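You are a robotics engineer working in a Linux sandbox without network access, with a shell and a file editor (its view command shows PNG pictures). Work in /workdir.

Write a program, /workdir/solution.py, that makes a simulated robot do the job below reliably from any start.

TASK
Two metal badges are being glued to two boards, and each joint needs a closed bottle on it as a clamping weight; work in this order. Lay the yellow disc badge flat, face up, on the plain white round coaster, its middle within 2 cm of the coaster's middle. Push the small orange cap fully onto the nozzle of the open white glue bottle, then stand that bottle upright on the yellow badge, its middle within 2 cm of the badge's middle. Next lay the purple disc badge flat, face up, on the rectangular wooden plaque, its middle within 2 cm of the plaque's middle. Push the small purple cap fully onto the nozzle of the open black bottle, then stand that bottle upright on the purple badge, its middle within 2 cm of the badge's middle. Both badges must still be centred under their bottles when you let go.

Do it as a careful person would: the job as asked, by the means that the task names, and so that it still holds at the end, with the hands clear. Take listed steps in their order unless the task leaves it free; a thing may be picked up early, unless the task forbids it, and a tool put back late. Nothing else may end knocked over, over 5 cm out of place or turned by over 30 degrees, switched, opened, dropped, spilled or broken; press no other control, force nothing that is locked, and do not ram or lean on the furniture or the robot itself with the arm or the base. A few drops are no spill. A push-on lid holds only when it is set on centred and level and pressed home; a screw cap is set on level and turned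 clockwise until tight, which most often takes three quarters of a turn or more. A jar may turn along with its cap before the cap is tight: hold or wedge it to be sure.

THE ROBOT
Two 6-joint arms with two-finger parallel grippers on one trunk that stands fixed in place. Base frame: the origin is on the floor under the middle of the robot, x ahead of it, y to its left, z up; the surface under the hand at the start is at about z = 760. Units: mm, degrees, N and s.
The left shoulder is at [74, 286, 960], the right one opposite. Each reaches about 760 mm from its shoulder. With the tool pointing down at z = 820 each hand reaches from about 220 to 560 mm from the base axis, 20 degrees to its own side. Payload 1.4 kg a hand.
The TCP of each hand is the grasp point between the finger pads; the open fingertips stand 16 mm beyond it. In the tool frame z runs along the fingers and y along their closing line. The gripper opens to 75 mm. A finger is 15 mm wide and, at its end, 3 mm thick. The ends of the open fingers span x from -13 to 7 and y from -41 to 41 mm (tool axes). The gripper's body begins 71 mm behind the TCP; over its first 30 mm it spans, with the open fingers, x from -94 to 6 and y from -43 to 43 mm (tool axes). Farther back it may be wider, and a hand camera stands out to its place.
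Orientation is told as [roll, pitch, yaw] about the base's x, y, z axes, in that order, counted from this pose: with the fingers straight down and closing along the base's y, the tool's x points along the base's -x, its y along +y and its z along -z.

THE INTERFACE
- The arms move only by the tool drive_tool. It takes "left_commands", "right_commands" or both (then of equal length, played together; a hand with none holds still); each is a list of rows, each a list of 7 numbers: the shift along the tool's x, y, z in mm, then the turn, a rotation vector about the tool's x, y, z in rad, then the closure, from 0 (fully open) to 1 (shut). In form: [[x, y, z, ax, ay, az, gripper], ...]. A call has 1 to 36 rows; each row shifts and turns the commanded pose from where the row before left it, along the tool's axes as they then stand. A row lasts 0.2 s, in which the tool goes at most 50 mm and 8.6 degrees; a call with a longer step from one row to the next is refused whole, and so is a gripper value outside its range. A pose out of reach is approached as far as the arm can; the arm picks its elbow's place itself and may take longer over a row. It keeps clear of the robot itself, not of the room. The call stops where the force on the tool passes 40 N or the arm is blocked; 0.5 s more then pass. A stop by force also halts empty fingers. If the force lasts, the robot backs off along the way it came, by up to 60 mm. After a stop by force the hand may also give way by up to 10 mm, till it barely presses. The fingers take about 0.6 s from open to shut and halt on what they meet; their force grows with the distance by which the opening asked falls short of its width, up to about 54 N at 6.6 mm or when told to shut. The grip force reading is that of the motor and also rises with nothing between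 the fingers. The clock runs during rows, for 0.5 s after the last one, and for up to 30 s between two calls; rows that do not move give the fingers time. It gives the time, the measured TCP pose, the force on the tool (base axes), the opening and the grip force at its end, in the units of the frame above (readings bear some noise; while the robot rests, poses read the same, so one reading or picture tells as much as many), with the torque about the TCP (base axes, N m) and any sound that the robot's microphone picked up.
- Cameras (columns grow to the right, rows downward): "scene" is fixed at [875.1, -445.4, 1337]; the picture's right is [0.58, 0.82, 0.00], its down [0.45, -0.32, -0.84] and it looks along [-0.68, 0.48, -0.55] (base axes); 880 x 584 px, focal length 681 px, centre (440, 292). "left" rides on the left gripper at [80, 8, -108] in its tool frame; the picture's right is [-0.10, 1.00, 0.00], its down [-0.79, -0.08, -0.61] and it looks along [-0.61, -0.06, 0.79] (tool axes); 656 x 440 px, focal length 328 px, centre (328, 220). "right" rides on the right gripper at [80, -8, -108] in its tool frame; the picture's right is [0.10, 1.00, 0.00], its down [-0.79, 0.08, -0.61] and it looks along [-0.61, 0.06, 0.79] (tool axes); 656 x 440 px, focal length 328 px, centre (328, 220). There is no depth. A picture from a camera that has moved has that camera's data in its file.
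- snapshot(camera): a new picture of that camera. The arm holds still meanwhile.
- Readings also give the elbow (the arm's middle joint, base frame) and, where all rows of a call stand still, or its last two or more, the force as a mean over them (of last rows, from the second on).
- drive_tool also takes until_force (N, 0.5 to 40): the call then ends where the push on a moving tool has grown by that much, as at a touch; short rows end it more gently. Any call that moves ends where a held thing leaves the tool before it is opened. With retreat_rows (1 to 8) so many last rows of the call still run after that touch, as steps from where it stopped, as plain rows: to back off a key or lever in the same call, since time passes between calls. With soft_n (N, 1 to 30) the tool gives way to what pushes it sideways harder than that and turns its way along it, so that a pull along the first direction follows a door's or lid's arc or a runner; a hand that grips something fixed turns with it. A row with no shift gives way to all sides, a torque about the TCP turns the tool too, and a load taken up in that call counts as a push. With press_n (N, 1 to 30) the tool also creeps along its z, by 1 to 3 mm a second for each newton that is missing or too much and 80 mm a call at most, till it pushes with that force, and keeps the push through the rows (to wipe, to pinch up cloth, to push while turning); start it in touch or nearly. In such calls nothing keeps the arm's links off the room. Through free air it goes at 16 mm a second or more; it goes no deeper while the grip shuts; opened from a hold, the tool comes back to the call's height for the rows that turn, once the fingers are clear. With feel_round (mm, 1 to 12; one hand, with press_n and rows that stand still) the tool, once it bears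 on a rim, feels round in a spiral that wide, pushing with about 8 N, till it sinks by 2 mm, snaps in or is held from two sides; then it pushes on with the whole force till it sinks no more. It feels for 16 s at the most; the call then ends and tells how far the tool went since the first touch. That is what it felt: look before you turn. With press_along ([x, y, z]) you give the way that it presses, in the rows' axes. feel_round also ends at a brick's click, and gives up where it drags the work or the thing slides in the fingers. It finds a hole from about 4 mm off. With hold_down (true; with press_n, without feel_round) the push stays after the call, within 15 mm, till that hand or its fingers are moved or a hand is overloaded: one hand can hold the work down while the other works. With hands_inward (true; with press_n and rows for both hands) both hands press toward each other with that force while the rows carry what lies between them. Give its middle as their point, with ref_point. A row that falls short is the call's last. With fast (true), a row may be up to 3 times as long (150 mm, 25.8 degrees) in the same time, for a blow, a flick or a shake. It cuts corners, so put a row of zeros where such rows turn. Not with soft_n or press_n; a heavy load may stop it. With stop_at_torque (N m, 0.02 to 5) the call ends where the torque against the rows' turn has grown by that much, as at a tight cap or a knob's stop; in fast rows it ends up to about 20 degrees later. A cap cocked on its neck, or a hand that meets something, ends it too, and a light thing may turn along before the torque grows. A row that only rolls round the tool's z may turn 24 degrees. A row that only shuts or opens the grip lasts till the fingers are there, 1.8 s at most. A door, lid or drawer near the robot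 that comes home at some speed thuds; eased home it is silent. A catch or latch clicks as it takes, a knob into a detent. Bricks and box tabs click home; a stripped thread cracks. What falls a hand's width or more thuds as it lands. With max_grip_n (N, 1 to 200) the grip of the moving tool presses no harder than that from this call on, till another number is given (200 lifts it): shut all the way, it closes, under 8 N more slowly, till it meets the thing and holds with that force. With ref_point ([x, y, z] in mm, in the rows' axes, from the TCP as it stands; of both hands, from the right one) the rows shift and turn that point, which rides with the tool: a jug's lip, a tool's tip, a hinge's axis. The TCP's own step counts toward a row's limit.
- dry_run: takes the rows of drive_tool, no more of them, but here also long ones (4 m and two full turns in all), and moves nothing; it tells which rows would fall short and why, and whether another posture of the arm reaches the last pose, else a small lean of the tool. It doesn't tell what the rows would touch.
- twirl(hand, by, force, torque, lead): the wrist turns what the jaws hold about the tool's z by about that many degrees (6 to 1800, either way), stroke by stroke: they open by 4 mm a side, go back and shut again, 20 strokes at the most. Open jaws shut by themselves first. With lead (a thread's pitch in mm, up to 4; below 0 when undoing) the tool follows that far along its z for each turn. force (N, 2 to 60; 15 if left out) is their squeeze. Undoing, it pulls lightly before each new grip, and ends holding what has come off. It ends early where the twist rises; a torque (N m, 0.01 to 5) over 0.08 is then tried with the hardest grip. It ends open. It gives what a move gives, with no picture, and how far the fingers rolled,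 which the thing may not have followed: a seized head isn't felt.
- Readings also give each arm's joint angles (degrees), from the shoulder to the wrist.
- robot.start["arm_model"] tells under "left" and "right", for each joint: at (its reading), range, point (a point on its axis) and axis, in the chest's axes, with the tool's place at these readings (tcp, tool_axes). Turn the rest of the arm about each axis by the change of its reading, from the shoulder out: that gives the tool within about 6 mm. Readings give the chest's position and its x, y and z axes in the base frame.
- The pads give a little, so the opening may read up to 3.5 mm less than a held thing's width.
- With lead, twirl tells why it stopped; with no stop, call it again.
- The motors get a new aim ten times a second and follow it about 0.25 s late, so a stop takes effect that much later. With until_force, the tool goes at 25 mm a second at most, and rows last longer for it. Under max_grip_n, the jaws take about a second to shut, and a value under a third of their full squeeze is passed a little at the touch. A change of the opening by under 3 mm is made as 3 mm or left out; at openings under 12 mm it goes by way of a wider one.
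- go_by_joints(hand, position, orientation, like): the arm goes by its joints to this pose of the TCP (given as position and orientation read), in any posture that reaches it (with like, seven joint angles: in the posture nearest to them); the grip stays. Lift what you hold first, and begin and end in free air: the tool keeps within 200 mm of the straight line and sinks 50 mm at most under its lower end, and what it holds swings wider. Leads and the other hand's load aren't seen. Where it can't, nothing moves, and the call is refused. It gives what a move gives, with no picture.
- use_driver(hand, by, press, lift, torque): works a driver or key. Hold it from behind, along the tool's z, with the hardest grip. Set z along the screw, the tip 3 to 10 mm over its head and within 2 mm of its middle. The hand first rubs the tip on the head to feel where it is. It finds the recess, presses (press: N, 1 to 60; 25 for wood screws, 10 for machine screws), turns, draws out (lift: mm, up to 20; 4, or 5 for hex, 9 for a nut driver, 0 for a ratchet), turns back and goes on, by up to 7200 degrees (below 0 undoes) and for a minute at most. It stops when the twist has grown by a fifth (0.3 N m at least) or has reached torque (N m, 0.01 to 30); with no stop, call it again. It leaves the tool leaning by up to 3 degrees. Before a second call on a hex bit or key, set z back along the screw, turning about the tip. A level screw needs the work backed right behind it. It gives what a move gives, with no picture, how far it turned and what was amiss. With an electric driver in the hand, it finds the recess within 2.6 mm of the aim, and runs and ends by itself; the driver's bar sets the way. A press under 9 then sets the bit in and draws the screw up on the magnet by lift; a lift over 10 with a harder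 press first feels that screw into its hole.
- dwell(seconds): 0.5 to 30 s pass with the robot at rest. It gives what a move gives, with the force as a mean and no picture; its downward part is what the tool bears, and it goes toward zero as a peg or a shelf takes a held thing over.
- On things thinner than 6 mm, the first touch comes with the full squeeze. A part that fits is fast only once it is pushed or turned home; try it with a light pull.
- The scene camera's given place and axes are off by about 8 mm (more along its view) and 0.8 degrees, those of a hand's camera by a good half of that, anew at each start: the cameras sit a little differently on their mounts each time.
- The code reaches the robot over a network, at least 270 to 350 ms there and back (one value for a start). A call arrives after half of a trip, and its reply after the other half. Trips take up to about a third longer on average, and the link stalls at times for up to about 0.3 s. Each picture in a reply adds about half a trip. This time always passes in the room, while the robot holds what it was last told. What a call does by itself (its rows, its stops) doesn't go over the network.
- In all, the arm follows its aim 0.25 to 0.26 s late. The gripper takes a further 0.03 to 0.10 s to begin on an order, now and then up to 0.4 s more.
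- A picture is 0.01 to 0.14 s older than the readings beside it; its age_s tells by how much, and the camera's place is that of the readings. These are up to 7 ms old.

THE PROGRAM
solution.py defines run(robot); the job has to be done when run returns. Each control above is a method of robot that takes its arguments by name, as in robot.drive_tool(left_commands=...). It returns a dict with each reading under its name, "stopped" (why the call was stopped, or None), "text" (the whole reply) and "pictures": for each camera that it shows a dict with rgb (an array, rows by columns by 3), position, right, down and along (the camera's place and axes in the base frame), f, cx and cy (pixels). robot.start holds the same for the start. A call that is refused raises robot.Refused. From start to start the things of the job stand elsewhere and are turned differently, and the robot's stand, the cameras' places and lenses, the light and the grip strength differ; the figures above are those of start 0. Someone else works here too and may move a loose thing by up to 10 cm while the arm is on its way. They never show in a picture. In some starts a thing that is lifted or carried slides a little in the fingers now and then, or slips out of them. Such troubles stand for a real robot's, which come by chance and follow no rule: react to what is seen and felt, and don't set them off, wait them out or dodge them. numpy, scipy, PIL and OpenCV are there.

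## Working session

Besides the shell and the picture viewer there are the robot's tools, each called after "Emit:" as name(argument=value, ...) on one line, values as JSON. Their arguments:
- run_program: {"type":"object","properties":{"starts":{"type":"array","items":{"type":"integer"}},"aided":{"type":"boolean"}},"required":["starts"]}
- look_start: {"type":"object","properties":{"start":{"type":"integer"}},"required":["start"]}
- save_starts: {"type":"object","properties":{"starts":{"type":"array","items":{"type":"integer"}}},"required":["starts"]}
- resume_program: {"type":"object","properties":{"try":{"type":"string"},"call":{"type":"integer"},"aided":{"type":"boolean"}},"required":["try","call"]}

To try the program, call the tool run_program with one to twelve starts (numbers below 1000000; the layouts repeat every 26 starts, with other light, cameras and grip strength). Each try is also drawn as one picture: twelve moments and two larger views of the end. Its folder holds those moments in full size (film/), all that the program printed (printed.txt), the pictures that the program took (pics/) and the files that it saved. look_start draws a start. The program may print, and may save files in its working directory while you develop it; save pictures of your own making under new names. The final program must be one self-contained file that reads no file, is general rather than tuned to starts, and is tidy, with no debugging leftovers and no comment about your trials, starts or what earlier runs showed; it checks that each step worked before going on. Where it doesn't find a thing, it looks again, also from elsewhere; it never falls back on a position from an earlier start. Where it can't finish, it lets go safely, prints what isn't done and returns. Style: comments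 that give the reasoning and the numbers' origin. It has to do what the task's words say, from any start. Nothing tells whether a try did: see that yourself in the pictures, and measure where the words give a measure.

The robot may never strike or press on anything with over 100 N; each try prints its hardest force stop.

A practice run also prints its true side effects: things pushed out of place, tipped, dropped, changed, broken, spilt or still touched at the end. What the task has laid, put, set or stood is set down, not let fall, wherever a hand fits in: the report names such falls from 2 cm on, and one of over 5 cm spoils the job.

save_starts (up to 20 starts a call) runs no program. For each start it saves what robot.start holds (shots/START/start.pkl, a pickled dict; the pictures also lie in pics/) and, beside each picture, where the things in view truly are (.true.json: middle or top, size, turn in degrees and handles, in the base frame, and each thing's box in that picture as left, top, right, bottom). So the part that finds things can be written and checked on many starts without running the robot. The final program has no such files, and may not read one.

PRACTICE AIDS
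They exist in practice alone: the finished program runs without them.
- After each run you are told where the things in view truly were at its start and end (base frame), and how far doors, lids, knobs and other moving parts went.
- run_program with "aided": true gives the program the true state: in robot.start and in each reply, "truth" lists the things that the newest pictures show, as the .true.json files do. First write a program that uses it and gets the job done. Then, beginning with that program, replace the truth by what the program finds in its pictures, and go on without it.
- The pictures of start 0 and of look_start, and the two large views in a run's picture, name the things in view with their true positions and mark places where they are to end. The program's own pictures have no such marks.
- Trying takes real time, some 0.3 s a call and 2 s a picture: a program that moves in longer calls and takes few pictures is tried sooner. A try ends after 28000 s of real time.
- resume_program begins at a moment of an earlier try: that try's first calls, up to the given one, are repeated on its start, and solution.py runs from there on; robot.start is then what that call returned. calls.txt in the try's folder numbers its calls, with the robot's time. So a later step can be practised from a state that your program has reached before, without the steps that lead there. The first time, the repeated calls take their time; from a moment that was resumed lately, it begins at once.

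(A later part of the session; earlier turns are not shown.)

```bash
cd /workdir; cat src/d_arm.py src/e_rig.py
```

```text
# ------------------------------------------------------------------ the arms

# Each joint is a spring with dry friction.  Both were measured, from the shoulder out: how
# far a joint trails its command at the end of a slow move, and its stiffness in N mm per rad.
# The second joint bears the arm, so its friction grows with the hand's distance from the shoulder.
FRICTION = np.radians([0.22, 0.0, 0.35, 0.22, 0.25, 0.25])
FRICTION_PER_MM = np.radians([0, 0.0017, 0, 0, 0, 0])
STIFFNESS = np.array([80e3, 80e3, 80e3, 10e3, 10e3, 10e3])
BOTTLE_WEIGHT = 1.5                         # N, from how far it bends the wrist; the rest weigh nothing to speak of
BRISK, STEADY, SLOW = 45.0, 24.0, 5.0       # mm a row; 50 are allowed
TURN_ARM = 320.0                            # a radian counts as this many mm: a brisk row turns under 8.6 degrees


def stated_pose(picture):
    return Pose(picture["position"], nearest_rotation([picture["right"], picture["down"], picture["along"]]))


def way_between(start, end):
    return max(length(end.p - start.p), TURN_ARM * length(turn_of(end.axes @ start.axes.T)))


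class Arm:
    """One arm: moves in the corrected frame, grips, and knows where its camera sits."""

    def __init__(self, robot, world, hand):
        self.robot, self.world, self.hand = robot, world, hand
        self.linkage = Linkage(robot.start, hand)
        self.angles = self.linkage.rest
        self.slope = self.linkage.slope(self.angles)
        world.add_arm(hand, self.slope)
        self.note(robot.start)
        self.command = self.read            # where the rows have left the commanded pose
        self.sag = np.zeros(6)              # the joints' mean lag, learnt slowly on the way
        self.aim_off = np.zeros(3)          # makes up for what the last descents have missed by
        self.closure = 1 - min(self.opening / FULL_OPENING, 1)
        self.held = None
        self.stated_mount = self.mount = self.read.inverse() * stated_pose(robot.start["pictures"][hand])
        self.mount_found = False

    def note(self, reply):
        def reading(name):
            return reply[f"{self.hand}_{name}"]

        axes = Rotation.from_euler("xyz", reading("orientation"), degrees=True).as_matrix() @ FINGERS_DOWN
        self.arrive(Pose(reading("position"), axes), np.radians(reading("joint angles"))[self.linkage.used])
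        self.opening = reading("gripper_width")
        self.force = np.array(reply.get(f"{self.hand}_mean force", reading("wrist_force")))
        self.heard = str(reply.get("heard") or "")

    def arrive(self, read, rough_angles):
        angles = self.linkage.solve(read, rough_angles)     # finer than the angles' own readings
        angles = rough_angles if angles is None else angles
        slope = self.linkage.slope(angles)
        self.world.foresee(self.hand, self.slope, slope, length(angles - self.angles), arrived=True)
        self.read, self.angles, self.slope = read, angles, slope

    @property
    def tool(self):
        return self.world.corrected(self.hand, self.read)

    def parts(self):
        """The whole arm and what it holds, as convex parts."""
        tool, ball = self.tool, 42 * block((-1, 1), (-1, 1), (-1, 1))
        _, joints, _ = self.linkage.forward(self.angles)
        links = [np.vstack([joints[i] + ball, joints[i + 1] + ball]) for i in range(3)]
        return links + [tool.carry(part) for part in self.hand_parts()]

    def hand_parts(self):
        return gripper_parts(self.opening) + CAMERA_AND_WRIST + self.load_parts()

    def load_parts(self):
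        return [self.held.in_hand.carry(part) for part in self.held.parts()] if self.held else []

    def find_mount(self, picture):
        """Find where the camera really sits, from the outline of the open fingers."""
        view = View(picture, self.stated_mount)
        steps = np.linspace(0.1, 0.9, 5)[:, None, None]
        points, ways = [], []
        for side in (-1, 1):
            corners = ((FINGER_OUTLINE + [0, self.opening / 2, 0]) * [1, side, 1])[::side]
            points.append((corners[:-1] * (1 - steps) + corners[1:] * steps).reshape(-1, 3))
            ways.append(np.tile(np.diff(corners, axis=0), (len(steps), 1)))
        points = np.vstack(points)
        along = view.project(points + 0.01 * np.vstack(ways))[0] - view.project(points)[0]
        normals = along[:, ::-1] * [-1, 1] / np.linalg.norm(along, axis=1)[:, None]
        # The mount is off by 3 to 4.5 mm on each axis (one sigma): search to 4 sigma, dark inside.
        shifts = block(np.arange(-16, 17, 2), np.arange(-16, 17, 2), np.arange(-16, 17, 4))
        pixels = view.project((shifts @ view.pose.axes.T)[:, None] + points)[0]
        grey = cv2.GaussianBlur(view.smooth.mean(2), (0, 0), 1.3)
        score = np.clip(sample(grey, pixels + 3 * normals) - sample(grey, pixels - 3 * normals), -30, 50).mean(1)
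        fit = fit_outline(view, lambda _, pose: (pose.carry(points), normals),
                          Pose(view.pose.axes @ shifts[score.argmax()]), np.array([3.0] * 3 + [0.005] * 3),
                          view.cover([], 0), 5.0, dark_inside=True)
        if fit and fit.support > 0.75:
            self.mount, self.mount_found = fit.pose.inverse() * self.stated_mount, True

    def joints_for(self, goal, angles):
        """The joint readings at which the tool will truly be at `goal`, or None."""
        error = self.world.error(self.hand)
        for _ in range(2):
            angles = self.linkage.solve(goal.moved(-error[:3], -error[3:]), angles)
            if angles is None:
                return None
            error = self.world.foresee(self.hand, self.slope, self.linkage.slope(angles), length(angles - self.angles))
        return angles

    def elbow_at(self, goal):
        """The elbow's bend at a pose, or None if that is out of comfortable reach."""
        angles = self.joints_for(goal, self.linkage.rest)
        # Near a limit there is no room left for leading the joints; a stretched arm follows poorly.
        if angles is None or self.linkage.slack(angles) < np.radians(4) or angles[2] < np.radians(22):
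            return None
        return angles[2]

    def drawn_in(self, pose):
        """A pose, drawn towards the shoulder as far as it takes to reach it; None if that doesn't help."""
        poses = (pose.moved(-pull * level(self.linkage.heading_to(pose.p))) for pull in range(0, 200, 20))
        return next((pose for pose in poses if self.elbow_at(pose)), None)

    def reach(self, goal, angles):
        angles = self.joints_for(goal, angles)
        if angles is None:
            raise Setback(f"the {self.hand} hand cannot reach where it should go")
        return angles

    def wind_up(self, angles, point, lift):
        """By how much the joints must be led to pull a point (tool axes) up with this force."""
        true_angles = angles + self.world.offsets(self.hand)
        lever = self.linkage.forward(true_angles)[0].axes @ point
        return lift * self.linkage.slope(true_angles).T @ np.r_[UP, np.cross(lever, UP)] / STIFFNESS

    def send(self, rows, **options):
        """Play rows, keeping track of the commanded pose and of what the fingers hold."""
        for first in range(0, len(rows), 36):
            batch = rows[first:first + 36]
            try:
                reply = self.robot.drive_tool(**{f"{self.hand}_commands": batch}, **options)
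            except self.robot.Refused as why:
                raise Setback(f"the {self.hand} arm refused a move: {why}") from why
            self.note(reply)
            for row in batch:
                self.command = self.command * Pose(row[:3], turn(row[3:6]))
            halted = reply["stopped"] or "commanded pose is now" in reply["text"]
            if halted:
                self.command = self.read
            # The pads give by 3.5 mm at most; fingers that have closed further have lost their hold.
            if self.held and self.opening < 2 * self.held.radius - 6:
                thing = self.unload()
                self.world.lose(thing, (self.tool * thing.in_hand).p[:2])
                raise Setback(f"the {thing.name} has slipped out of the fingers")
            if halted:
                raise Setback(f"the {self.hand} arm stopped: {reply['stopped'] or 'a move fell short'}")

    def unload(self):
        thing, self.held = self.held, None
        thing.holder, thing.ruled_out = None, []
        return thing

    def drive(self, legs):
        """Take the commanded pose through (joint angles, mm a row, rows of rest) in straight lines."""
        rows, pose = [], self.command
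        for angles, pace, rest in legs:
            start, end = pose, self.linkage.forward(angles)[0]
            count = int(way_between(start, end) / pace) + 1
            for k in range(1, count + 1):
                before, pose = pose, start.towards(end, k / count)
                step = before.inverse() * pose
                rows.append([*map(float, step.p), *map(float, turn_of(step.axes)), self.closure])
            rows += [[0.0] * 6 + [self.closure]] * rest
        self.send(rows)

    def move(self, *goals, pace=STEADY, touching=False):
        """Go through true poses, the last 10 mm slowly, leading each joint by its friction and load."""
        # The arm follows 0.25 s late; a row of rest at each corner keeps it from cutting them.
        legs = [(goal, pace, 1) for goal in goals[:-1]]
        start, end = goals[-2] if legs else self.tool, goals[-1]
        way = way_between(start, end)
        descent = start.p[2] - end.p[2] > 0.3 * way
        if descent:
            end = end.moved(self.aim_off)
        if way > 20:
            legs.append((start.towards(end, 1 - 10 / way), pace, 0))
        angles, commands = self.angles, []
        for goal, pace, rest in legs + [(end, min(pace, SLOW), 0)]:
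            before, angles = angles, self.reach(goal, angles)
            friction = FRICTION + FRICTION_PER_MM * length((goal.p - self.linkage.points[0])[:2])
            sense = np.clip((angles - before) / 0.002, -1, 1)     # 0.002 rad is under 1 mm at the tool
            command = angles + self.sag + friction * sense
            if self.held and self.held.kind == "bottle":
                command += self.wind_up(angles, self.held.in_hand.carry(50 * UP), BOTTLE_WEIGHT)
            commands.append((command, pace, rest))
        self.drive(commands)
        # Where a joint sticks is partly chance, so only a part of each miss is learnt.
        if descent and not touching and way < 100:
            self.aim_off = np.clip(self.aim_off + 0.6 * (goals[-1].p - self.tool.p), -10, 10)
        elif not descent:
            self.sag += 0.15 * (angles - self.angles)

    def settle(self, goal, tolerance):
        """Until the TCP is this near its goal, come down on it anew: like descents miss alike."""
        for _ in range(4):
            if length(goal.p - self.tool.p) < tolerance:
                return
            self.move(goal.moved(8 * UP), goal)

    def press(self, angles, point, force):
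        """In this posture, bear straight down on a point (tool axes) with about this force.

        The wrist is so soft that merely commanding a lower pose would push along the
        line through the wrist.  So each joint is wound up by its share of the load."""
        self.drive([(angles + self.sag - self.wind_up(angles, point, force), SLOW, 2)])

    def relax(self):
        """Take the tension out of the joints, so that the hand stays put when the fingers move."""
        self.drive([(self.angles + self.sag, SLOW, 0)])

    def open(self, opening):
        self.closure = float(1 - opening / FULL_OPENING)
        if abs(opening - self.opening) > 2:
            self.send([[0.0] * 6 + [self.closure]])

    def shut(self, force):
        self.closure = 1.0
        self.send([[0.0] * 6 + [self.closure]] * 3, max_grip_n=force)
# ------------------------------------------------------- looking and planning

ROOM = 22.0              # kept between a travelling hand and anything else; moves err by up to 8 mm
MOVED_AT_MOST = 130.0    # someone may move a thing by 10 cm

# From where a hand looks round: distance from its shoulder's axis, heading towards its
# own side (degrees), height over the table and lean (degrees).  The first is where it rests.
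OUTLOOKS = ((250, 25, 260, 15), (250, 50, 260, 15), (250, -10, 260, 15), (330, -35, 220, 0),
            (360, 0, 220, 5), (330, 35, 220, 0), (250, 0, 200, -10), (260, -45, 200, -10), (250, 45, 200, -10))


def best_of(*matches):
    return max(filter(None, matches), key=lambda match: match.merit, default=None)


class Rig:
    """The robot with its two arms, and the world as its cameras have shown it."""

    def __init__(self, robot):
        self.robot, self.world = robot, World()
        self.things = self.world.things
        self.arms = {hand: Arm(robot, self.world, hand) for hand in HANDS}
        self.views = {}         # the latest of each camera
        self.setbacks = 0       # in a row

    def look(self, camera, picture=None):
        """Take a picture and learn all that it shows; gives the things that were found in it."""
        world, arm = self.world, self.arms.get(camera)
        picture = picture or self.robot.snapshot(camera=camera)["pictures"][camera]
        read, mount = stated_pose(picture), Pose()
        if arm:
            if not arm.mount_found and not arm.held:
                arm.find_mount(picture)
            read, mount = read * arm.stated_mount.inverse(), arm.mount
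            arm.arrive(read, arm.angles)
        view = self.views[camera] = View(picture, mount)
        view.sort_colours()
        view.robot = view.cover(gripper_parts(arm.opening) if arm else [], 2)
        if arm and arm.held:
            self.watch_load(arm, view)
            view.robot = np.minimum(view.robot, view.cover(arm.load_parts(), 4))
        view.pose = world.corrected(camera, read) * mount
        others = [part for other in self.arms.values() if other is not arm for part in other.parts()]
        view.robot = np.minimum(view.robot, view.cover(others, 4))

        # Things are first sought where they are believed to be.  That corrects the
        # camera's pose, so a second round finds more; the last seeks what is missing.
        seen = set()
        for seek in (self.seek_at_place, self.seek_at_place, self.seek_elsewhere):
            matches = {thing: seek(camera, view, thing) for thing in self.things.values()
                       if thing.loose() and thing not in seen}
            matches = {thing: match for thing, match in matches.items() if match}
            for thing, match in matches.items():
                if not thing.known:
                    world.put(thing, match.place, match.heading, match.lying)
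            if matches:
                world.absorb(camera, view, read, mount, matches)
                seen |= set(matches)
            for thing in world.standing():
                thing.floor = world.floor_at(world.place(thing), thing)
        return seen

    def cover_for(self, view, thing):
        """What hides a thing: the robot, and all things but those that it could rest on."""
        parts = [self.world.pose(other).carry(part) for other in self.world.standing()
                 if other is not thing and other.top() > thing.floor + thing.height / 4 for part in other.parts()]
        return np.minimum(view.robot, view.cover(parts, 3))

    def seek_at_place(self, camera, view, thing):
        if not thing.known:
            return None
        world, cover, place = self.world, self.cover_for(view, thing), self.world.place(thing)
        spread, away = world.spread(world.slots[camera], 6), length(world.pose(thing).p - view.pose.p)
        doubt = length([*world.spread(thing.slot, 2), *spread[:3], *(spread[3:] * away)])
        first = doubt < 8 and world.prove(view, thing, cover, place, world.heading(thing), thing.lying, spread, doubt)
        if first and first.support > 0.85:
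            return first
        return best_of(first, world.find(camera, view, thing, cover, place, min(10 + 1.5 * doubt, 70), thing.lying, True))

    def presence(self, view, thing):
        """Which share of a thing should be in sight, and how well its place shows its colours."""
        cover, groups = self.cover_for(view, thing), probes(thing, self.world.pose(thing), view.pose.p)
        inner = np.vstack([points for _, points, inside in groups if inside])
        shifts = block((-4, 0, 4), (-4, 0, 4), (0,))
        return view.visible(inner, cover)[1].mean(), colour_scores(view, groups, shifts, cover).max()

    def seek_elsewhere(self, camera, view, thing):
        """Search for a thing that is lost, or whose place is in plain sight and doesn't show it."""
        world, cover = self.world, self.cover_for(view, thing)

        def search(middle, radius):
            stances = (False, True) if thing.kind in ("cap", "bottle") and thing.touched else (False,)
            return best_of(*(world.find(camera, view, thing, cover, middle, radius, lying, False) for lying in stances))

        if thing.known:
            place, (in_sight, still_there) = world.place(thing), self.presence(view, thing)
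            if in_sight < 0.6:
                return None
            match = search(place, MOVED_AT_MOST)
            if match and match.merit > 0.45 and match.colour > still_there + 0.1:
                world.lose(thing, place)
                return match
            if in_sight < 0.8 or still_there > 0.25:
                return None
            world.lose(thing, place)
        match = thing.last_seen is not None and search(thing.last_seen, MOVED_AT_MOST)
        return match or search(np.reshape(WORK_AREA, (2, 2)).mean(1), 650)

    def watch_load(self, arm, view):
        """Follow a held thing as it slides or swings between the pads.  The view is in tool axes here."""
        thing = arm.held
        points, normals = thing.outline(view, thing.gripped)
        changes = block(np.arange(-12, 13, 2), np.radians(np.arange(-24, 25, 4)), np.arange(-12, 13, 2))
        spins = np.array([turn([0, angle, 0]) for angle in changes[:, 1]])
        pixels, seen = view.visible(points @ spins.transpose(0, 2, 1) + (changes * [1, 0, 1])[:, None], view.robot)
        colour = view.classes["label" if thing.kind == "bottle" else thing.colour]
        contrast = sample(colour, pixels - 3 * normals) - sample(colour, pixels + 3 * normals)
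        scores = (contrast * seen).sum(1) / np.maximum(seen.sum(1), 0.25 * len(points))
        best = (scores - 0.3 * np.linalg.norm(changes / [12, 0.4, 12], axis=1)).argmax()
        if scores[best] > scores[len(scores) // 2] + 0.2:
            thing.gripped = Pose(changes[best] * [1, 0, 1], spins[best]) * thing.gripped
        fit = fit_outline(view, thing.outline, thing.gripped, np.array([2, 0.5, 2, 0.01, 0.06, 0.01]), view.robot, 4.0)
        if fit and fit.support > 0.7:
            thing.in_hand = fit.pose
        arm.last_fit = fit, scores[len(scores) // 2], scores[best], changes[best]

    def gaps(self, tool, points, things):
        """How far points that ride with the tool keep from each thing; below 0 inside it."""
        points, gaps = tool.carry(points), []
        for thing in things:
            beside, above = self.world.distance(thing, points), points[:, 2] - thing.top()
            gaps.append((np.hypot(np.maximum(beside, 0), np.maximum(above, 0))
                         + np.minimum(np.maximum(beside, above), 0)).min())
        return np.array(gaps)

    def rate(self, arm, poses, points, spared):
        """What speaks against working at these poses, in mm of missing room; None if it can't be done."""
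        others = [thing for thing in self.world.standing() if thing not in spared]
        room = min(self.gaps(pose, points, others).min(initial=100) for pose in poses)
        if room < 5:
            return None
        bends = [arm.elbow_at(pose) for pose in poses]
        return max(0, ROOM - room) + 20 * max(0, np.radians(50) - min(bends)) if all(bends) else None

    def best_heading(self, arm, spot, poses_for, points, spared):
        """(cost, heading) of the best way for an arm to face a spot, or None."""
        # Straight from the shoulder is best, unless that has failed twice in a row.
        liked = (0, 0, 24, -24)[self.setbacks % 4]
        best = None
        for swing in sorted((0, 12, -12, 24, -24, 36, -36, 50, -50, 65, -65, 80, -80), key=lambda a: abs(a - liked)):
            price = abs(swing - liked) / 6
            if best and best[0] < price:
                break
            heading = arm.linkage.heading_to(spot) + np.radians(swing)
            cost = self.rate(arm, poses_for(heading), points, spared)
            if cost is not None and (best is None or cost + price < best[0]):
                best = (cost + price, heading)
        return best

    def travel(self, arm, goal):
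        """Go to a pose on the lowest route that keeps clear of everything: straight, or up, over and down."""
        start, points, things = arm.tool, surface_points(arm.hand_parts()), self.world.standing()
        # What is close at either end may stay that close, but only on the way up or down.
        need = np.minimum(ROOM, np.minimum(self.gaps(start, points, things), self.gaps(goal, points, things))) - 3

        def clear(first, last, need):
            return all((self.gaps(first.towards(last, part), points, things) >= need).all()
                       for part in np.linspace(0, 1, 3 + int(way_between(first, last) / 15)))

        pace = STEADY if arm.held else BRISK
        if clear(start, goal, np.maximum(need, 8)):
            return arm.move(goal, pace=pace)
        for z in np.arange(max(start.p[2], goal.p[2]), TABLE_Z + 330, 15):
            up, over = (end if z < end.p[2] + 1 else arm.drawn_in(end.moved((z - end.p[2]) * UP)) for end in (start, goal))
            if up and over and clear(up, over, np.maximum(need, 8)) and clear(start, up, need) and clear(over, goal, need):
                return arm.move(*(corner for corner in (up, over) if corner not in (start, goal)), goal, pace=pace)
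        raise Setback(f"the {arm.hand} hand has no free way")

    def go_to_outlook(self, arm, outlook):
        distance, heading, height, lean = outlook
        heading = np.radians(heading if arm.hand == "left" else -heading)
        spot = arm.linkage.points[0] * [1, 1, 0] + distance * level(heading) + (TABLE_Z + height) * UP
        if length(arm.tool.p - spot) > 30:
            self.travel(arm, Pose(spot, tool_axes(heading, np.radians(lean))))

    def park(self, arm):
        """Take a hand up and out to its own side, where it hides little and is out of the way."""
        self.go_to_outlook(arm, OUTLOOKS[0])

    def look_round(self, wanted):
        """Look from more and more places until all wanted things have been seen; gives those that weren't."""
        missing = set(wanted)
        for arm in self.arms.values():
            self.park(arm)
        missing -= self.look("scene")
        for rounds in (OUTLOOKS[:1], OUTLOOKS[1:]):
            for arm in self.arms.values():
                for outlook in rounds:
                    if missing:
                        self.go_to_outlook(arm, outlook)
                        missing -= self.look(arm.hand)
                self.park(arm)
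        return missing
```

```bash
cd /workdir; cat src/f_job.py; cat devwrap.py build.py ed.py
```

```text
# -------------------------------------------------------------------- the job

# How each kind of thing is taken.
#   leans:   of the tool, in degrees, the best first.  A badge needs the flat of the fingertips;
#            a cap is pushed most safely with the wrist right above it (10 degrees); over a
#            bottle, the gripper's body needs 30 degrees to clear the cap.
#   tip:     the fingertips' height over the thing's foot; on a cap they must clear the collar.
#   ahead:   how far the thing's axis is ahead of the fingertips' corner, mid-pad.
#   opening: of the fingers, on the way in and out.   force: of the grip.
#   hover:   how far back and up the hand takes its close look.
GRIPS = {
    "badge": SimpleNamespace(leans=(15, 22, 30, 38), tip=0.0, ahead=3.5, opening=70, force=20, hover=(10, 45)),
    "cap": SimpleNamespace(leans=(13, 17, 22, 28, 35), tip=7.0, ahead=4.5, opening=45, force=40, hover=(10, 50)),
    "bottle": SimpleNamespace(leans=(30, 38, 46), tip=70.0, ahead=6.0, opening=75, force=25, hover=(65, 25)),
}
# badge, board, cap, bottle, in the task's order
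JOINTS = (("yellow badge", "coaster", "orange cap", "white bottle"),
          ("purple badge", "plaque", "purple cap", "black bottle"))
CENTRED = 12.0                          # the task allows 20 mm; the rest is left for the error of measuring
PUSHES = (8, 12, 15, 18, 22, 26, 30, 34)    # N; push fits take 6 to 30, and the arm stops at 40
BOTH_HANDS_REACH = np.array([340.0, 0.0])
MOST_STEPS = 30                         # the job itself has six


def in_hand_pose(kind, lean):
    """Where an upright thing is meant to be in the fingers, in tool axes."""
    axes = tool_axes(0, lean).T
    return Pose(FINGERTIP + axes @ [GRIPS[kind].ahead, 0, -GRIPS[kind].tip], axes)


def holding(in_hand, foot, heading):
    """The tool's pose at which a thing in the fingers is upright with its foot at a point."""
    return Pose(foot, turn(heading * UP)) * in_hand.inverse()


def hovering(kind, pose):
    back, up = GRIPS[kind].hover
    return pose.moved(up * UP - back * np.cross(pose.axes[:, 1], UP))


class Lost(Exception):
    """A thing that is needed is nowhere to be seen."""


class Job(Rig):

    # ---- planning

    def top_of(self, thing):
        """Where the foot of what is put on a thing belongs; on a bottle, the cap's."""
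        return np.r_[self.world.place(thing), thing.floor + (COLLAR_Z if thing.kind == "bottle" else thing.height)]

    def stack(self, thing):
        """A thing and those it rests on."""
        return [thing] + [other for other in self.world.standing() if other is not thing
                          and other.top() <= thing.floor and self.world.distance(other, self.world.place(thing)) < 0]

    def plan_end(self, arm, thing, in_hand, foot, spared):
        """(cost, heading) for taking a thing at a point or putting it there, or None."""
        points = surface_points(gripper_parts(GRIPS[thing.kind].opening) + CAMERA_AND_WRIST)

        def poses(heading):
            pose = holding(in_hand, foot, heading)
            return [hovering(thing.kind, pose), pose]

        return self.best_heading(arm, foot, poses, points, spared + [thing])

    def plan(self, thing, foot, spared):
        """(arm, grip, heading) for taking a thing so that it can be put at a point, or None."""
        plans = []
        for arm in self.arms.values():
            for rank, lean in enumerate(GRIPS[thing.kind].leans):
                if plans and 4 * rank > min(plan[0] for plan in plans):
                    break
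                in_hand = in_hand_pose(thing.kind, np.radians(lean))
                take = self.plan_end(arm, thing, in_hand, self.world.pose(thing).p, self.stack(thing))
                put = take and self.plan_end(arm, thing, in_hand, foot, spared)
                if put:
                    plans.append((take[0] + put[0] + 4 * rank, arm, in_hand, take[1]))
        return min(plans, key=lambda plan: plan[0])[1:] if plans else None

    def free_spots(self, thing, near):
        """Points on bare table with room for a thing and the fingers, the nearest first."""
        offsets = block(np.arange(-160, 161, 40), np.arange(-160, 161, 40), (0,))
        disc = np.vstack([lathe((radius, 0))[::4] for radius in (10, thing.radius + 25)])
        for spot in np.r_[near, TABLE_Z] + offsets[np.linalg.norm(offsets, axis=1).argsort(kind="stable")]:
            if all(self.world.distance(other, spot) > thing.radius + 25
                   for other in self.world.standing() if other is not thing):
                for view in self.views.values():
                    pixels, seen = view.visible(spot + disc, view.robot)
                    if seen.mean() > 0.7 and sample(view.classes["wood"], pixels[seen]).mean() > 0.85:
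                        yield spot
                        break

    # ---- single actions

    def see(self, arm, thing):
        """Look closely at a thing that the hand is about to work on."""
        before = self.world.place(thing)
        self.world.doubt(thing.slot, [1.5, 1.5])      # so that this picture outweighs those from afar
        found = thing in self.look(arm.hand) or (thing.known and thing in self.look(arm.hand))
        # Where its outline has failed to show twice, its colour at the known place has to do.
        if not found and not (thing.known and self.setbacks > 1 and self.presence(self.views[arm.hand], thing)[1] > 0.4):
            self.world.lose(thing, before)
            thing.ruled_out.append(before)
            raise Setback(f"the {thing.name} is not where it was")
        if length(self.world.place(thing) - before) > 15:
            raise Setback(f"the {thing.name} has been moved")

    def take(self, arm, thing, in_hand, heading):
        grip = GRIPS[thing.kind]

        def pose(up=0.0):
            return holding(in_hand, self.world.pose(thing).p + up * UP, heading)

        for other in self.arms.values():
            if other is not arm:
                self.park(other)
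        arm.open(grip.opening)
        self.travel(arm, hovering(thing.kind, pose()))
        self.see(arm, thing)
        arm.settle(hovering(thing.kind, pose()), 7.0)
        thing.touched = True
        above = 4.0 if thing.kind == "badge" else 0.0
        arm.move(pose(above))
        self.see(arm, thing)
        arm.settle(pose(above), 2.0 if thing.kind == "cap" else 3.0)
        if above:
            self.lower(arm, pose())
        arm.relax()
        arm.shut(grip.force)
        if not -4.5 < arm.opening - 2 * thing.radius < 2.5:
            raise Setback(f"the fingers missed the {thing.name}")
        # The pads centre the thing and square it up; the rest stays as it was seen.
        seen = arm.tool.inverse() * self.world.pose(thing)
        lean = np.arctan2(-seen.axes[0, 2], -seen.axes[2, 2])
        thing.gripped = thing.in_hand = Pose(seen.p * [1, 0, 1], tool_axes(0, lean).T)
        arm.held, thing.holder = thing, arm
        arm.move(arm.tool.moved(22 * UP), pace=12)
        self.look(arm.hand)

    def lower(self, arm, pose):
        """Go down to a pose and on, 2 mm at a time, until something holds the hand up."""
        for depth in (2, 4, 6, 8):
            arm.move(pose.moved(-depth * UP), pace=SLOW, touching=True)
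            # In free air the hand rests within 2 mm of its aim.
            if arm.tool.p[2] - pose.p[2] + depth > 2:
                return

    def set_down(self, arm, foot, spared, target=None):
        """Put what a hand holds on a thing or else at a point of the table, let go and draw back."""
        thing = arm.held
        way = self.plan_end(arm, thing, thing.in_hand, foot, spared)
        if way is None:
            return False

        def pose(up=0.0):
            return holding(thing.in_hand, (self.top_of(target) if target else foot) + up * UP, way[1])

        self.travel(arm, pose(36 if thing.kind == "bottle" else 22))      # a bottle hides more of what is below it
        self.see(arm, target) if target else self.look(arm.hand)
        arm.move(pose(7))
        self.look(arm.hand)
        arm.settle(pose(7), 3.5)
        self.lower(arm, pose())
        arm.relax()
        self.world.put(arm.unload(), (arm.tool * thing.in_hand).p[:2], spread=8)
        # Beside a badge the fingertips all but touch the board, and opening wide would drag it along.
        arm.open(arm.opening + 8 if thing.kind == "badge" else GRIPS[thing.kind].opening)
        arm.move(hovering(thing.kind, arm.tool))
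        self.look(arm.hand)
        return True

    def put_aside(self, arm, near=None):
        near = arm.tool.p[:2] if near is None else near
        if not any(self.set_down(arm, spot, []) for spot in self.free_spots(arm.held, near)):
            raise Setback(f"there is no free spot for the {arm.held.name}")

    def push_on(self, arm, bottle):
        """Thread the held cap over the nozzle, then push harder and harder until it is heard to snap home."""
        cap = arm.held
        way = self.plan_end(arm, cap, cap.in_hand, self.top_of(bottle), [bottle])
        if way is None:
            return False

        def pose(up=0.0):
            return holding(cap.in_hand, self.top_of(bottle) + up * UP, way[1])

        tip = NOZZLE_Z - COLLAR_Z
        self.travel(arm, pose(tip + 22))
        self.see(arm, bottle)
        bottle.touched = True
        arm.move(pose(tip + 7))
        self.see(arm, bottle)
        arm.settle(pose(tip + 7), 1.8)      # the nozzle's tip has 3.5 mm of play in the cap's mouth
        for up in (tip - 3, tip - 9, 6, 0):
            arm.move(pose(up), pace=SLOW, touching=True)
            if arm.tool.p[2] - pose(up).p[2] > 5:
                arm.move(pose(tip + 15))
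                raise Setback(f"the {cap.name} has caught on the nozzle")
        self.look(arm.hand)
        seat, snapped = arm.reach(pose(), arm.angles), False
        for force in PUSHES:
            arm.press(seat, cap.in_hand.p, force)
            if snapped:
                break
            snapped = "snap" in arm.heard       # one step more follows, to bed it on the collar
        arm.press(seat, cap.in_hand.p, 0)
        if not snapped:
            arm.move(pose(tip + 15), pace=SLOW)
            raise Setback(f"the {cap.name} did not snap home")
        arm.relax()
        arm.unload()
        cap.bottle, bottle.cap = bottle, cap
        arm.open(GRIPS["cap"].opening)
        arm.move(hovering("cap", arm.tool))
        self.see(arm, bottle)
        return True

    def bring(self, thing, target):
        """Take a thing, unless it is in a hand already, and put it on its target."""
        print(f"Bringing the {thing.name} to the {target.name}.")
        if not thing.holder:
            plan = self.plan(thing, self.top_of(target), self.stack(target))
            if plan is None:
                return self.move_aside(thing, BOTH_HANDS_REACH)
            self.take(plan[0], thing, *plan[1:])
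        arm = thing.holder
        self.look("scene")
        if not target.known:
            raise Setback(f"the {target.name} is not where it was")
        if thing.kind == "cap":
            done = self.push_on(arm, target)
        else:
            done = self.set_down(arm, self.top_of(target), self.stack(target), target)
        if not done:
            self.put_aside(arm, BOTH_HANDS_REACH)

    def move_aside(self, thing, near):
        for spot, _ in zip(self.free_spots(thing, near), range(6)):
            plan = self.plan(thing, spot, [])
            if plan:
                self.take(plan[0], thing, *plan[1:])
                return self.put_aside(plan[0], spot[:2])
        raise Setback(f"no hand can take the {thing.name}")

    # ---- the order of work

    def rests_on(self, thing, base):
        return (thing.known and base.known and thing.loose() and not thing.lying
                and length(self.world.place(thing) - self.world.place(base)) < CENTRED)

    def undone(self):
        """The steps that are not done as things now stand, in order, as (thing, target)."""
        steps = []
        for names in JOINTS:
            badge, board, cap, bottle = (self.things[name] for name in names)
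            steps += [(badge, board)] * (not self.rests_on(badge, board))
            steps += [(cap, bottle)] * (cap.bottle is None)
            steps += [(bottle, badge)] * (not self.rests_on(bottle, badge))
        return steps

    def step(self, thing, target):
        """Do one of the job's steps, or first what stands in its way."""
        # Both bottles have to be known at all times, or a hand might run into one.
        lost = [other for other in self.things.values()
                if other.loose() and not other.known and (other in (thing, target) or other.kind == "bottle")]
        on_top = [other for other in self.world.standing()
                  if other is not thing and {thing, target} & set(self.stack(other)[1:])]
        fallen = [other for other in (thing, target) if other.lying and other.loose()]
        for arm in self.arms.values():
            if arm.held and (lost or on_top or fallen or arm.held is not thing):
                return self.put_aside(arm)
            if arm.held and self.setbacks % 3 == 2:      # a new grip may do better
                return self.put_aside(arm, BOTH_HANDS_REACH)
        if lost:
            for other in self.look_round(lost):
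                if not other.ruled_out:
                    raise Lost(other.name)
                other.ruled_out = []
        elif fallen or on_top:
            other = max(fallen + on_top, key=Thing.top)
            self.stand_up(other) if other.lying else self.move_aside(other, self.world.place(other))
        else:
            self.bring(thing, target)

    def stand_up(self, thing):
        raise Lost(thing.name + " (lying)")

    def recover(self):
        """After a setback: open empty hands, get them clear of the work and look again."""
        for arm in self.arms.values():
            if arm.tool.p[2] < TABLE_Z + 220:
                if not arm.held:
                    arm.open(FULL_OPENING)
                    arm.move(arm.tool.moved(40 * UP))
                self.look(arm.hand)

    def checked(self):
        """With the hands clear, see once more that the boards and the bottles are where they belong."""
        shown = [self.things[name] for names in JOINTS for name in names[1::2]]
        for thing in self.look_round(shown):
            self.world.lose(thing, self.world.place(thing))
        return not self.undone()

    def work(self):
        for camera in ("scene",) + HANDS:
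            self.look(camera, self.robot.start["pictures"][camera])
        trouble = False
        for _ in range(MOST_STEPS):
            try:
                if trouble:
                    trouble = False
                    self.recover()
                    self.look("scene")
                due = self.undone()
                if due:
                    self.step(*due[0])
                    if len(self.undone()) < len(due):
                        self.setbacks = 0
                elif self.checked():
                    return
            except Setback as why:
                print(f"Setback: {why}.")
                trouble, self.setbacks = True, self.setbacks + 1

    def wind_down(self):
        """Set down what is still held, take the hands clear and say how the job stands."""
        for arm in self.arms.values():
            for action in (self.put_aside, self.put_aside, self.park, self.park):
                try:
                    if bool(arm.held) == (action == self.put_aside):
                        action(arm)
                except Setback as why:
                    print(f"Setback: {why}.")
        for thing, target in self.undone():
            print(f"Not done: the {thing.name} is not on the {target.name}.")
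        if not self.undone():
            print("Done: both badges are centred on their boards, each under its closed bottle.")


def run(robot):
    job = Job(robot)
    try:
        job.work()
    except Lost as name:
        print(f"The {name} is nowhere to be seen.")
    job.wind_down()
# ---- development wrapper
import pickle as _pk, traceback as _tb, time as _tm
_plain_run=run
_NAMES={'blank coaster':'coaster','glue bottle':'white bottle','resin bottle':'black bottle','wooden plaque':'plaque','glue bottle cap':'orange cap','resin bottle cap':'purple cap'}
class _Log:
    def __init__(s,robot): s.r=robot; s.start=robot.start; s.Refused=robot.Refused; s.log=[]; s.add('start',{},robot.start)
    def add(s,name,kw,out):
        o=dict(out); o['pictures']={c:{k:v for k,v in p.items() if k!='rgb'} for c,p in out.get('pictures',{}).items()}
        s.log.append((name,kw,o))
    def __getattr__(s,name):
        def f(**kw):
            try: out=getattr(s.r,name)(**kw)
            except s.r.Refused as e: s.log.append((name,kw,{'refused':str(e),'text':''})); raise
            s.add(name,kw,out); return out
        return f
def run(robot):
    L=_Log(robot)
    try: _plain_run(L)
    except BaseException: _tb.print_exc(file=__import__('sys').stdout); raise
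    finally: _pk.dump(L.log,open('log.pkl','wb'))
from dev import *
s=source()
if 'final' not in sys.argv: s+='\n\n'+open('devwrap.py').read()
open('solution.py','w').write(s); print(len(s.splitlines()),'lines')
def sub(f,old,new,cnt=1):
    f='/workdir/src/'+{'a':'a_geometry','b':'b_vision','c':'c_world','d':'d_arm','e':'e_rig','f':'f_job'}[f]+'.py'
    s=open(f).read(); assert old in s,(f,old); open(f,'w').write(s.replace(old,new,cnt))
def between(f,start,end,new):
    f='/workdir/src/'+{'a':'a_geometry','b':'b_vision','c':'c_world','d':'d_arm','e':'e_rig','f':'f_job'}[f]+'.py'
    s=open(f).read(); i=s.index(start); j=s.index(end,i) if end else len(s); open(f,'w').write(s[:i]+new+s[j:])
```

```bash
cd /workdir; cat replay.py; cat dev.py; ls runs; ls runs/011* | head -30
```

```text
"""Replay a logged try through the solution that ran (or src with --src); prints what it did and saw."""
from dev import *
from PIL import Image
import traceback
np.set_printoptions(precision=1,suppress=True,linewidth=200)
NAMES={'blank coaster':'coaster','glue bottle':'white bottle','resin bottle':'black bottle','wooden plaque':'plaque','glue bottle cap':'orange cap','resin bottle cap':'purple cap'}
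class End(BaseException): pass
class Fake:
    class Refused(Exception): pass
    def __init__(s,d,verbose=True):
        s.d=d; s.log=pickle.load(open(d+'/log.pkl','rb')); s.i=0; s.truth={}; s.verbose=verbose
        s.files=sorted(glob.glob(d+'/pics/*.png')); s.start=s.fill(0); s.job=None
    def fill(s,i):
        o=dict(s.log[i][2]); o['pictures']={c:dict(p) for c,p in o.get('pictures',{}).items()}
        for c,p in o['pictures'].items():
            k=sum(c in e[2].get('pictures',{}) for e in s.log[:i])
            f=[x for x in s.files if x.endswith('_'+c+'.png')][k]
            p['rgb']=np.array(Image.open(f).convert('RGB'))
        for t in o.get('truth') or []:
            k=NAMES.get(t['name'])
            if t['name']=='badge blank':
                old={n:np.hypot(*(np.array(s.truth[n]['centre'])-t['centre'])[:2]) for n in ('yellow badge','purple badge') if n in s.truth}
                if i==0:
                    ys=sorted(x['centre'][1] for x in o['truth'] if x['name']=='badge blank'); k='yellow badge' if t['centre'][1]==ys[-1] else 'purple badge'
                else: k=min(old,key=old.get)
            if k: s.truth[k]=dict(t,at=i)
        return o
    def __getattr__(s,name):
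        def f(**kw):
            s.i+=1
            if s.i>=len(s.log): raise End('log ended')
            n,k,o=s.log[s.i]
            if n!=name or set(k)!=set(kw) or k.get('camera')!=kw.get('camera'): raise End(f'diverged at {s.i}: {n} {list(k)} vs {name} {list(kw)}')
            if 'refused' in o: raise s.Refused(o['refused'])
            return s.fill(s.i)
        return f
def replay(d,src=False,show=(),quiet=False,hook=None):
    ns={}; code=source() if src else open(d+'/solution.py').read().split('# ---- development wrapper')[0]
    exec(compile(code,'sol','exec'),ns); F=Fake(d); rec=spy(ns['World']); ims=[]
    Arm,Rig=ns['Arm'],ns['Rig']; P=(lambda *a:None) if quiet else print
    def caller():
        return '/'.join(f.name for f in traceback.extract_stack() if f.filename=='sol' and f.name not in('run','work','send','drive','bring','look','step'))
    om=Arm.move; goal={}
    def move(self,*g,**k): goal[self]=g[-1]; return om(self,*g,**k)
    Arm.move=move
    osend=Arm.send
    def send(self,rows,**k):
        before=self.tool
        try: return osend(self,rows,**k)
        finally:
            o=F.log[min(F.i,len(F.log)-1)][2]; g=goal.pop(self,None); t=self.tool
            extra=[l for l in o['text'].split('\n') if not l.startswith(('t:','left_','right_','chest','left j','right j','truth'))]
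            P(f"{F.i:3d} {self.hand[0]} t{o.get('t',0):.0f} n{len(rows)} {caller()} tcp",t.p,*(('miss',t.p-g.p,np.degrees(ns['turn_of'](t.axes@g.axes.T))) if g else ('went',t.p-before.p)),'F',self.force,'w',self.opening,*[e[:200] for e in extra])
    Arm.send=send
    olook=Rig.look
    def look(self,camera,*a,**k):
        rec.clear(); seen=olook(self,camera,*a,**k); moved=rec.pop('moved',None); w=self.world; v=self.views[camera]
        E={t.name:w.place(t)-F.truth[t.name]['centre'][:2] for t in w.standing() if t.name in F.truth}
        arm=self.arms.get(camera); txt=''
        if arm and arm.held:
            h=arm.held; pose=arm.tool*h.in_hand
            if h.name in F.truth and F.truth[h.name]['at']==F.i:
                txt+=f" HELD err {pose.carry([0,0,{'cap':13.3,'badge':3,'bottle':72}[h.kind]])-F.truth[h.name]['centre']} tilt true {F.truth[h.name].get('tilt')} est {np.degrees(np.arccos(pose.axes[2,2])):.1f}"
            f,s0,s1,ch=getattr(arm,'last_fit',(None,0,0,0))
            if f: txt+=f" fit {(f.change*[1,1,1,57,57,57])[[0,4,2]]} sup {f.support:.2f} seen {f.seen:.2f} sc {s0:.2f} {s1:.2f} {ch*[1,57,1]}"
        P(f"{F.i:3d} LOOK {camera} {caller()} err",w.error(camera)*[1,1,1,57,57,57],*(['MOVED',moved] if moved else []),' '.join(f"{''.join(x[0] for x in t.name.split())+t.name[-1]}{E.get(t.name,w.place(t))}{'' if t not in rec else '' if rec[t].support>.85 else '(%.2f)'%rec[t].support}" for t in self.things.values() if t in seen),txt,*(['UNKNOWN',u] if (u:=[t.name for t in self.things.values() if not t.known]) else []))
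        if hook: hook(ns,self,F,camera,seen,rec)
        if F.i in show:
            im=overlay(self,v,F.fill(F.i)['pictures'][camera]['rgb'],rec,1.5 if len(show)>2 else 2); cv2.putText(im,str(F.i),(5,25),0,0.9,(0,255,255),2); ims.append(im)
        return seen
    Rig.look=look
    try: ns['run'](F)
    except End as e: print(e)
    except Exception: traceback.print_exc()
    if ims:
        from show import grid; grid(ims,2 if len(ims)>1 else 1,'pics/v.png')
if __name__=='__main__':
    a=sys.argv[1].split(':'); d=glob.glob('runs/%03d_start%s'%(int(a[0]),a[1] if len(a)>1 else '*'))[0]
    replay(d,'--src' in sys.argv,[int(a) for a in sys.argv[2:] if a.isdigit()],'-q' in sys.argv)
import glob,pickle,sys,os,time,json
def source(): return '\n\n'.join(open(f).read().rstrip('\n')+'\n' for f in sorted(glob.glob('/workdir/src/*.py')))
import numpy as np,cv2
def overlay(rig,view,rgb,matches=None,sc=3):
    im=cv2.resize((255*(rgb[:,:,::-1]/255)**.7).astype(np.uint8),None,fx=sc,fy=sc,interpolation=cv2.INTER_CUBIC)
    def dot(u,col,r=1): cv2.circle(im,tuple(np.clip(np.round(((u+0.5)*sc-0.5)*16),-1e6,1e6).astype(int).tolist()),int(16*r),col,-1,cv2.LINE_AA,4)
    items=[[rig.world.pose(t).carry(p) for p in t.parts()] for t in rig.world.standing()]
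    for a in rig.arms.values():
        if a.held: items.append([a.tool.carry(p) for p in a.load_parts()])
    for parts in items:
        P,N=view.outline(parts)
        for u in view.project(P)[0] if len(P) else []: dot(u,(0,255,0),0.9)
    for t,m in (matches or {}).items():
        for u,w in zip(m.targets,m.weights): dot(u,(0,0,255) if w>0.3 else (255,0,0),0.9)
    return im
def crop_at(im,u,half,sc=3):
    x,y=((u+.5)*sc).astype(int); im=np.pad(im,((half,half),(half,half),(0,0))); x=np.clip(x,0,im.shape[1]-2*half); y=np.clip(y,0,im.shape[0]-2*half)
    return im[y:y+2*half,x:x+2*half].copy()
def spy(World):
    rec={}
    old=World.absorb
    def absorb(self,camera,view,read,mount,matches):
        rec.update(matches); moved=old(self,camera,view,read,mount,matches)
        if moved: rec.setdefault('moved',[]).extend(t.name for t in moved)
        return moved
    World.absorb=absorb
    return rec
004_start4
005_start4
006_start0
007_start4
008_start4
009_start1
009_start2
009_start3
010_start1
010_start38
011_start1
011_start38
011_start5
runs/011_start1:
calls.txt
film
film.png
log.pkl
pics
printed.txt
solution.py

runs/011_start38:
calls.txt
film
film.png
log.pkl
pics
printed.txt
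solution.py

runs/011_start5:
calls.txt
film
film.png
log.pkl
pics
printed.txt
solution.py
```

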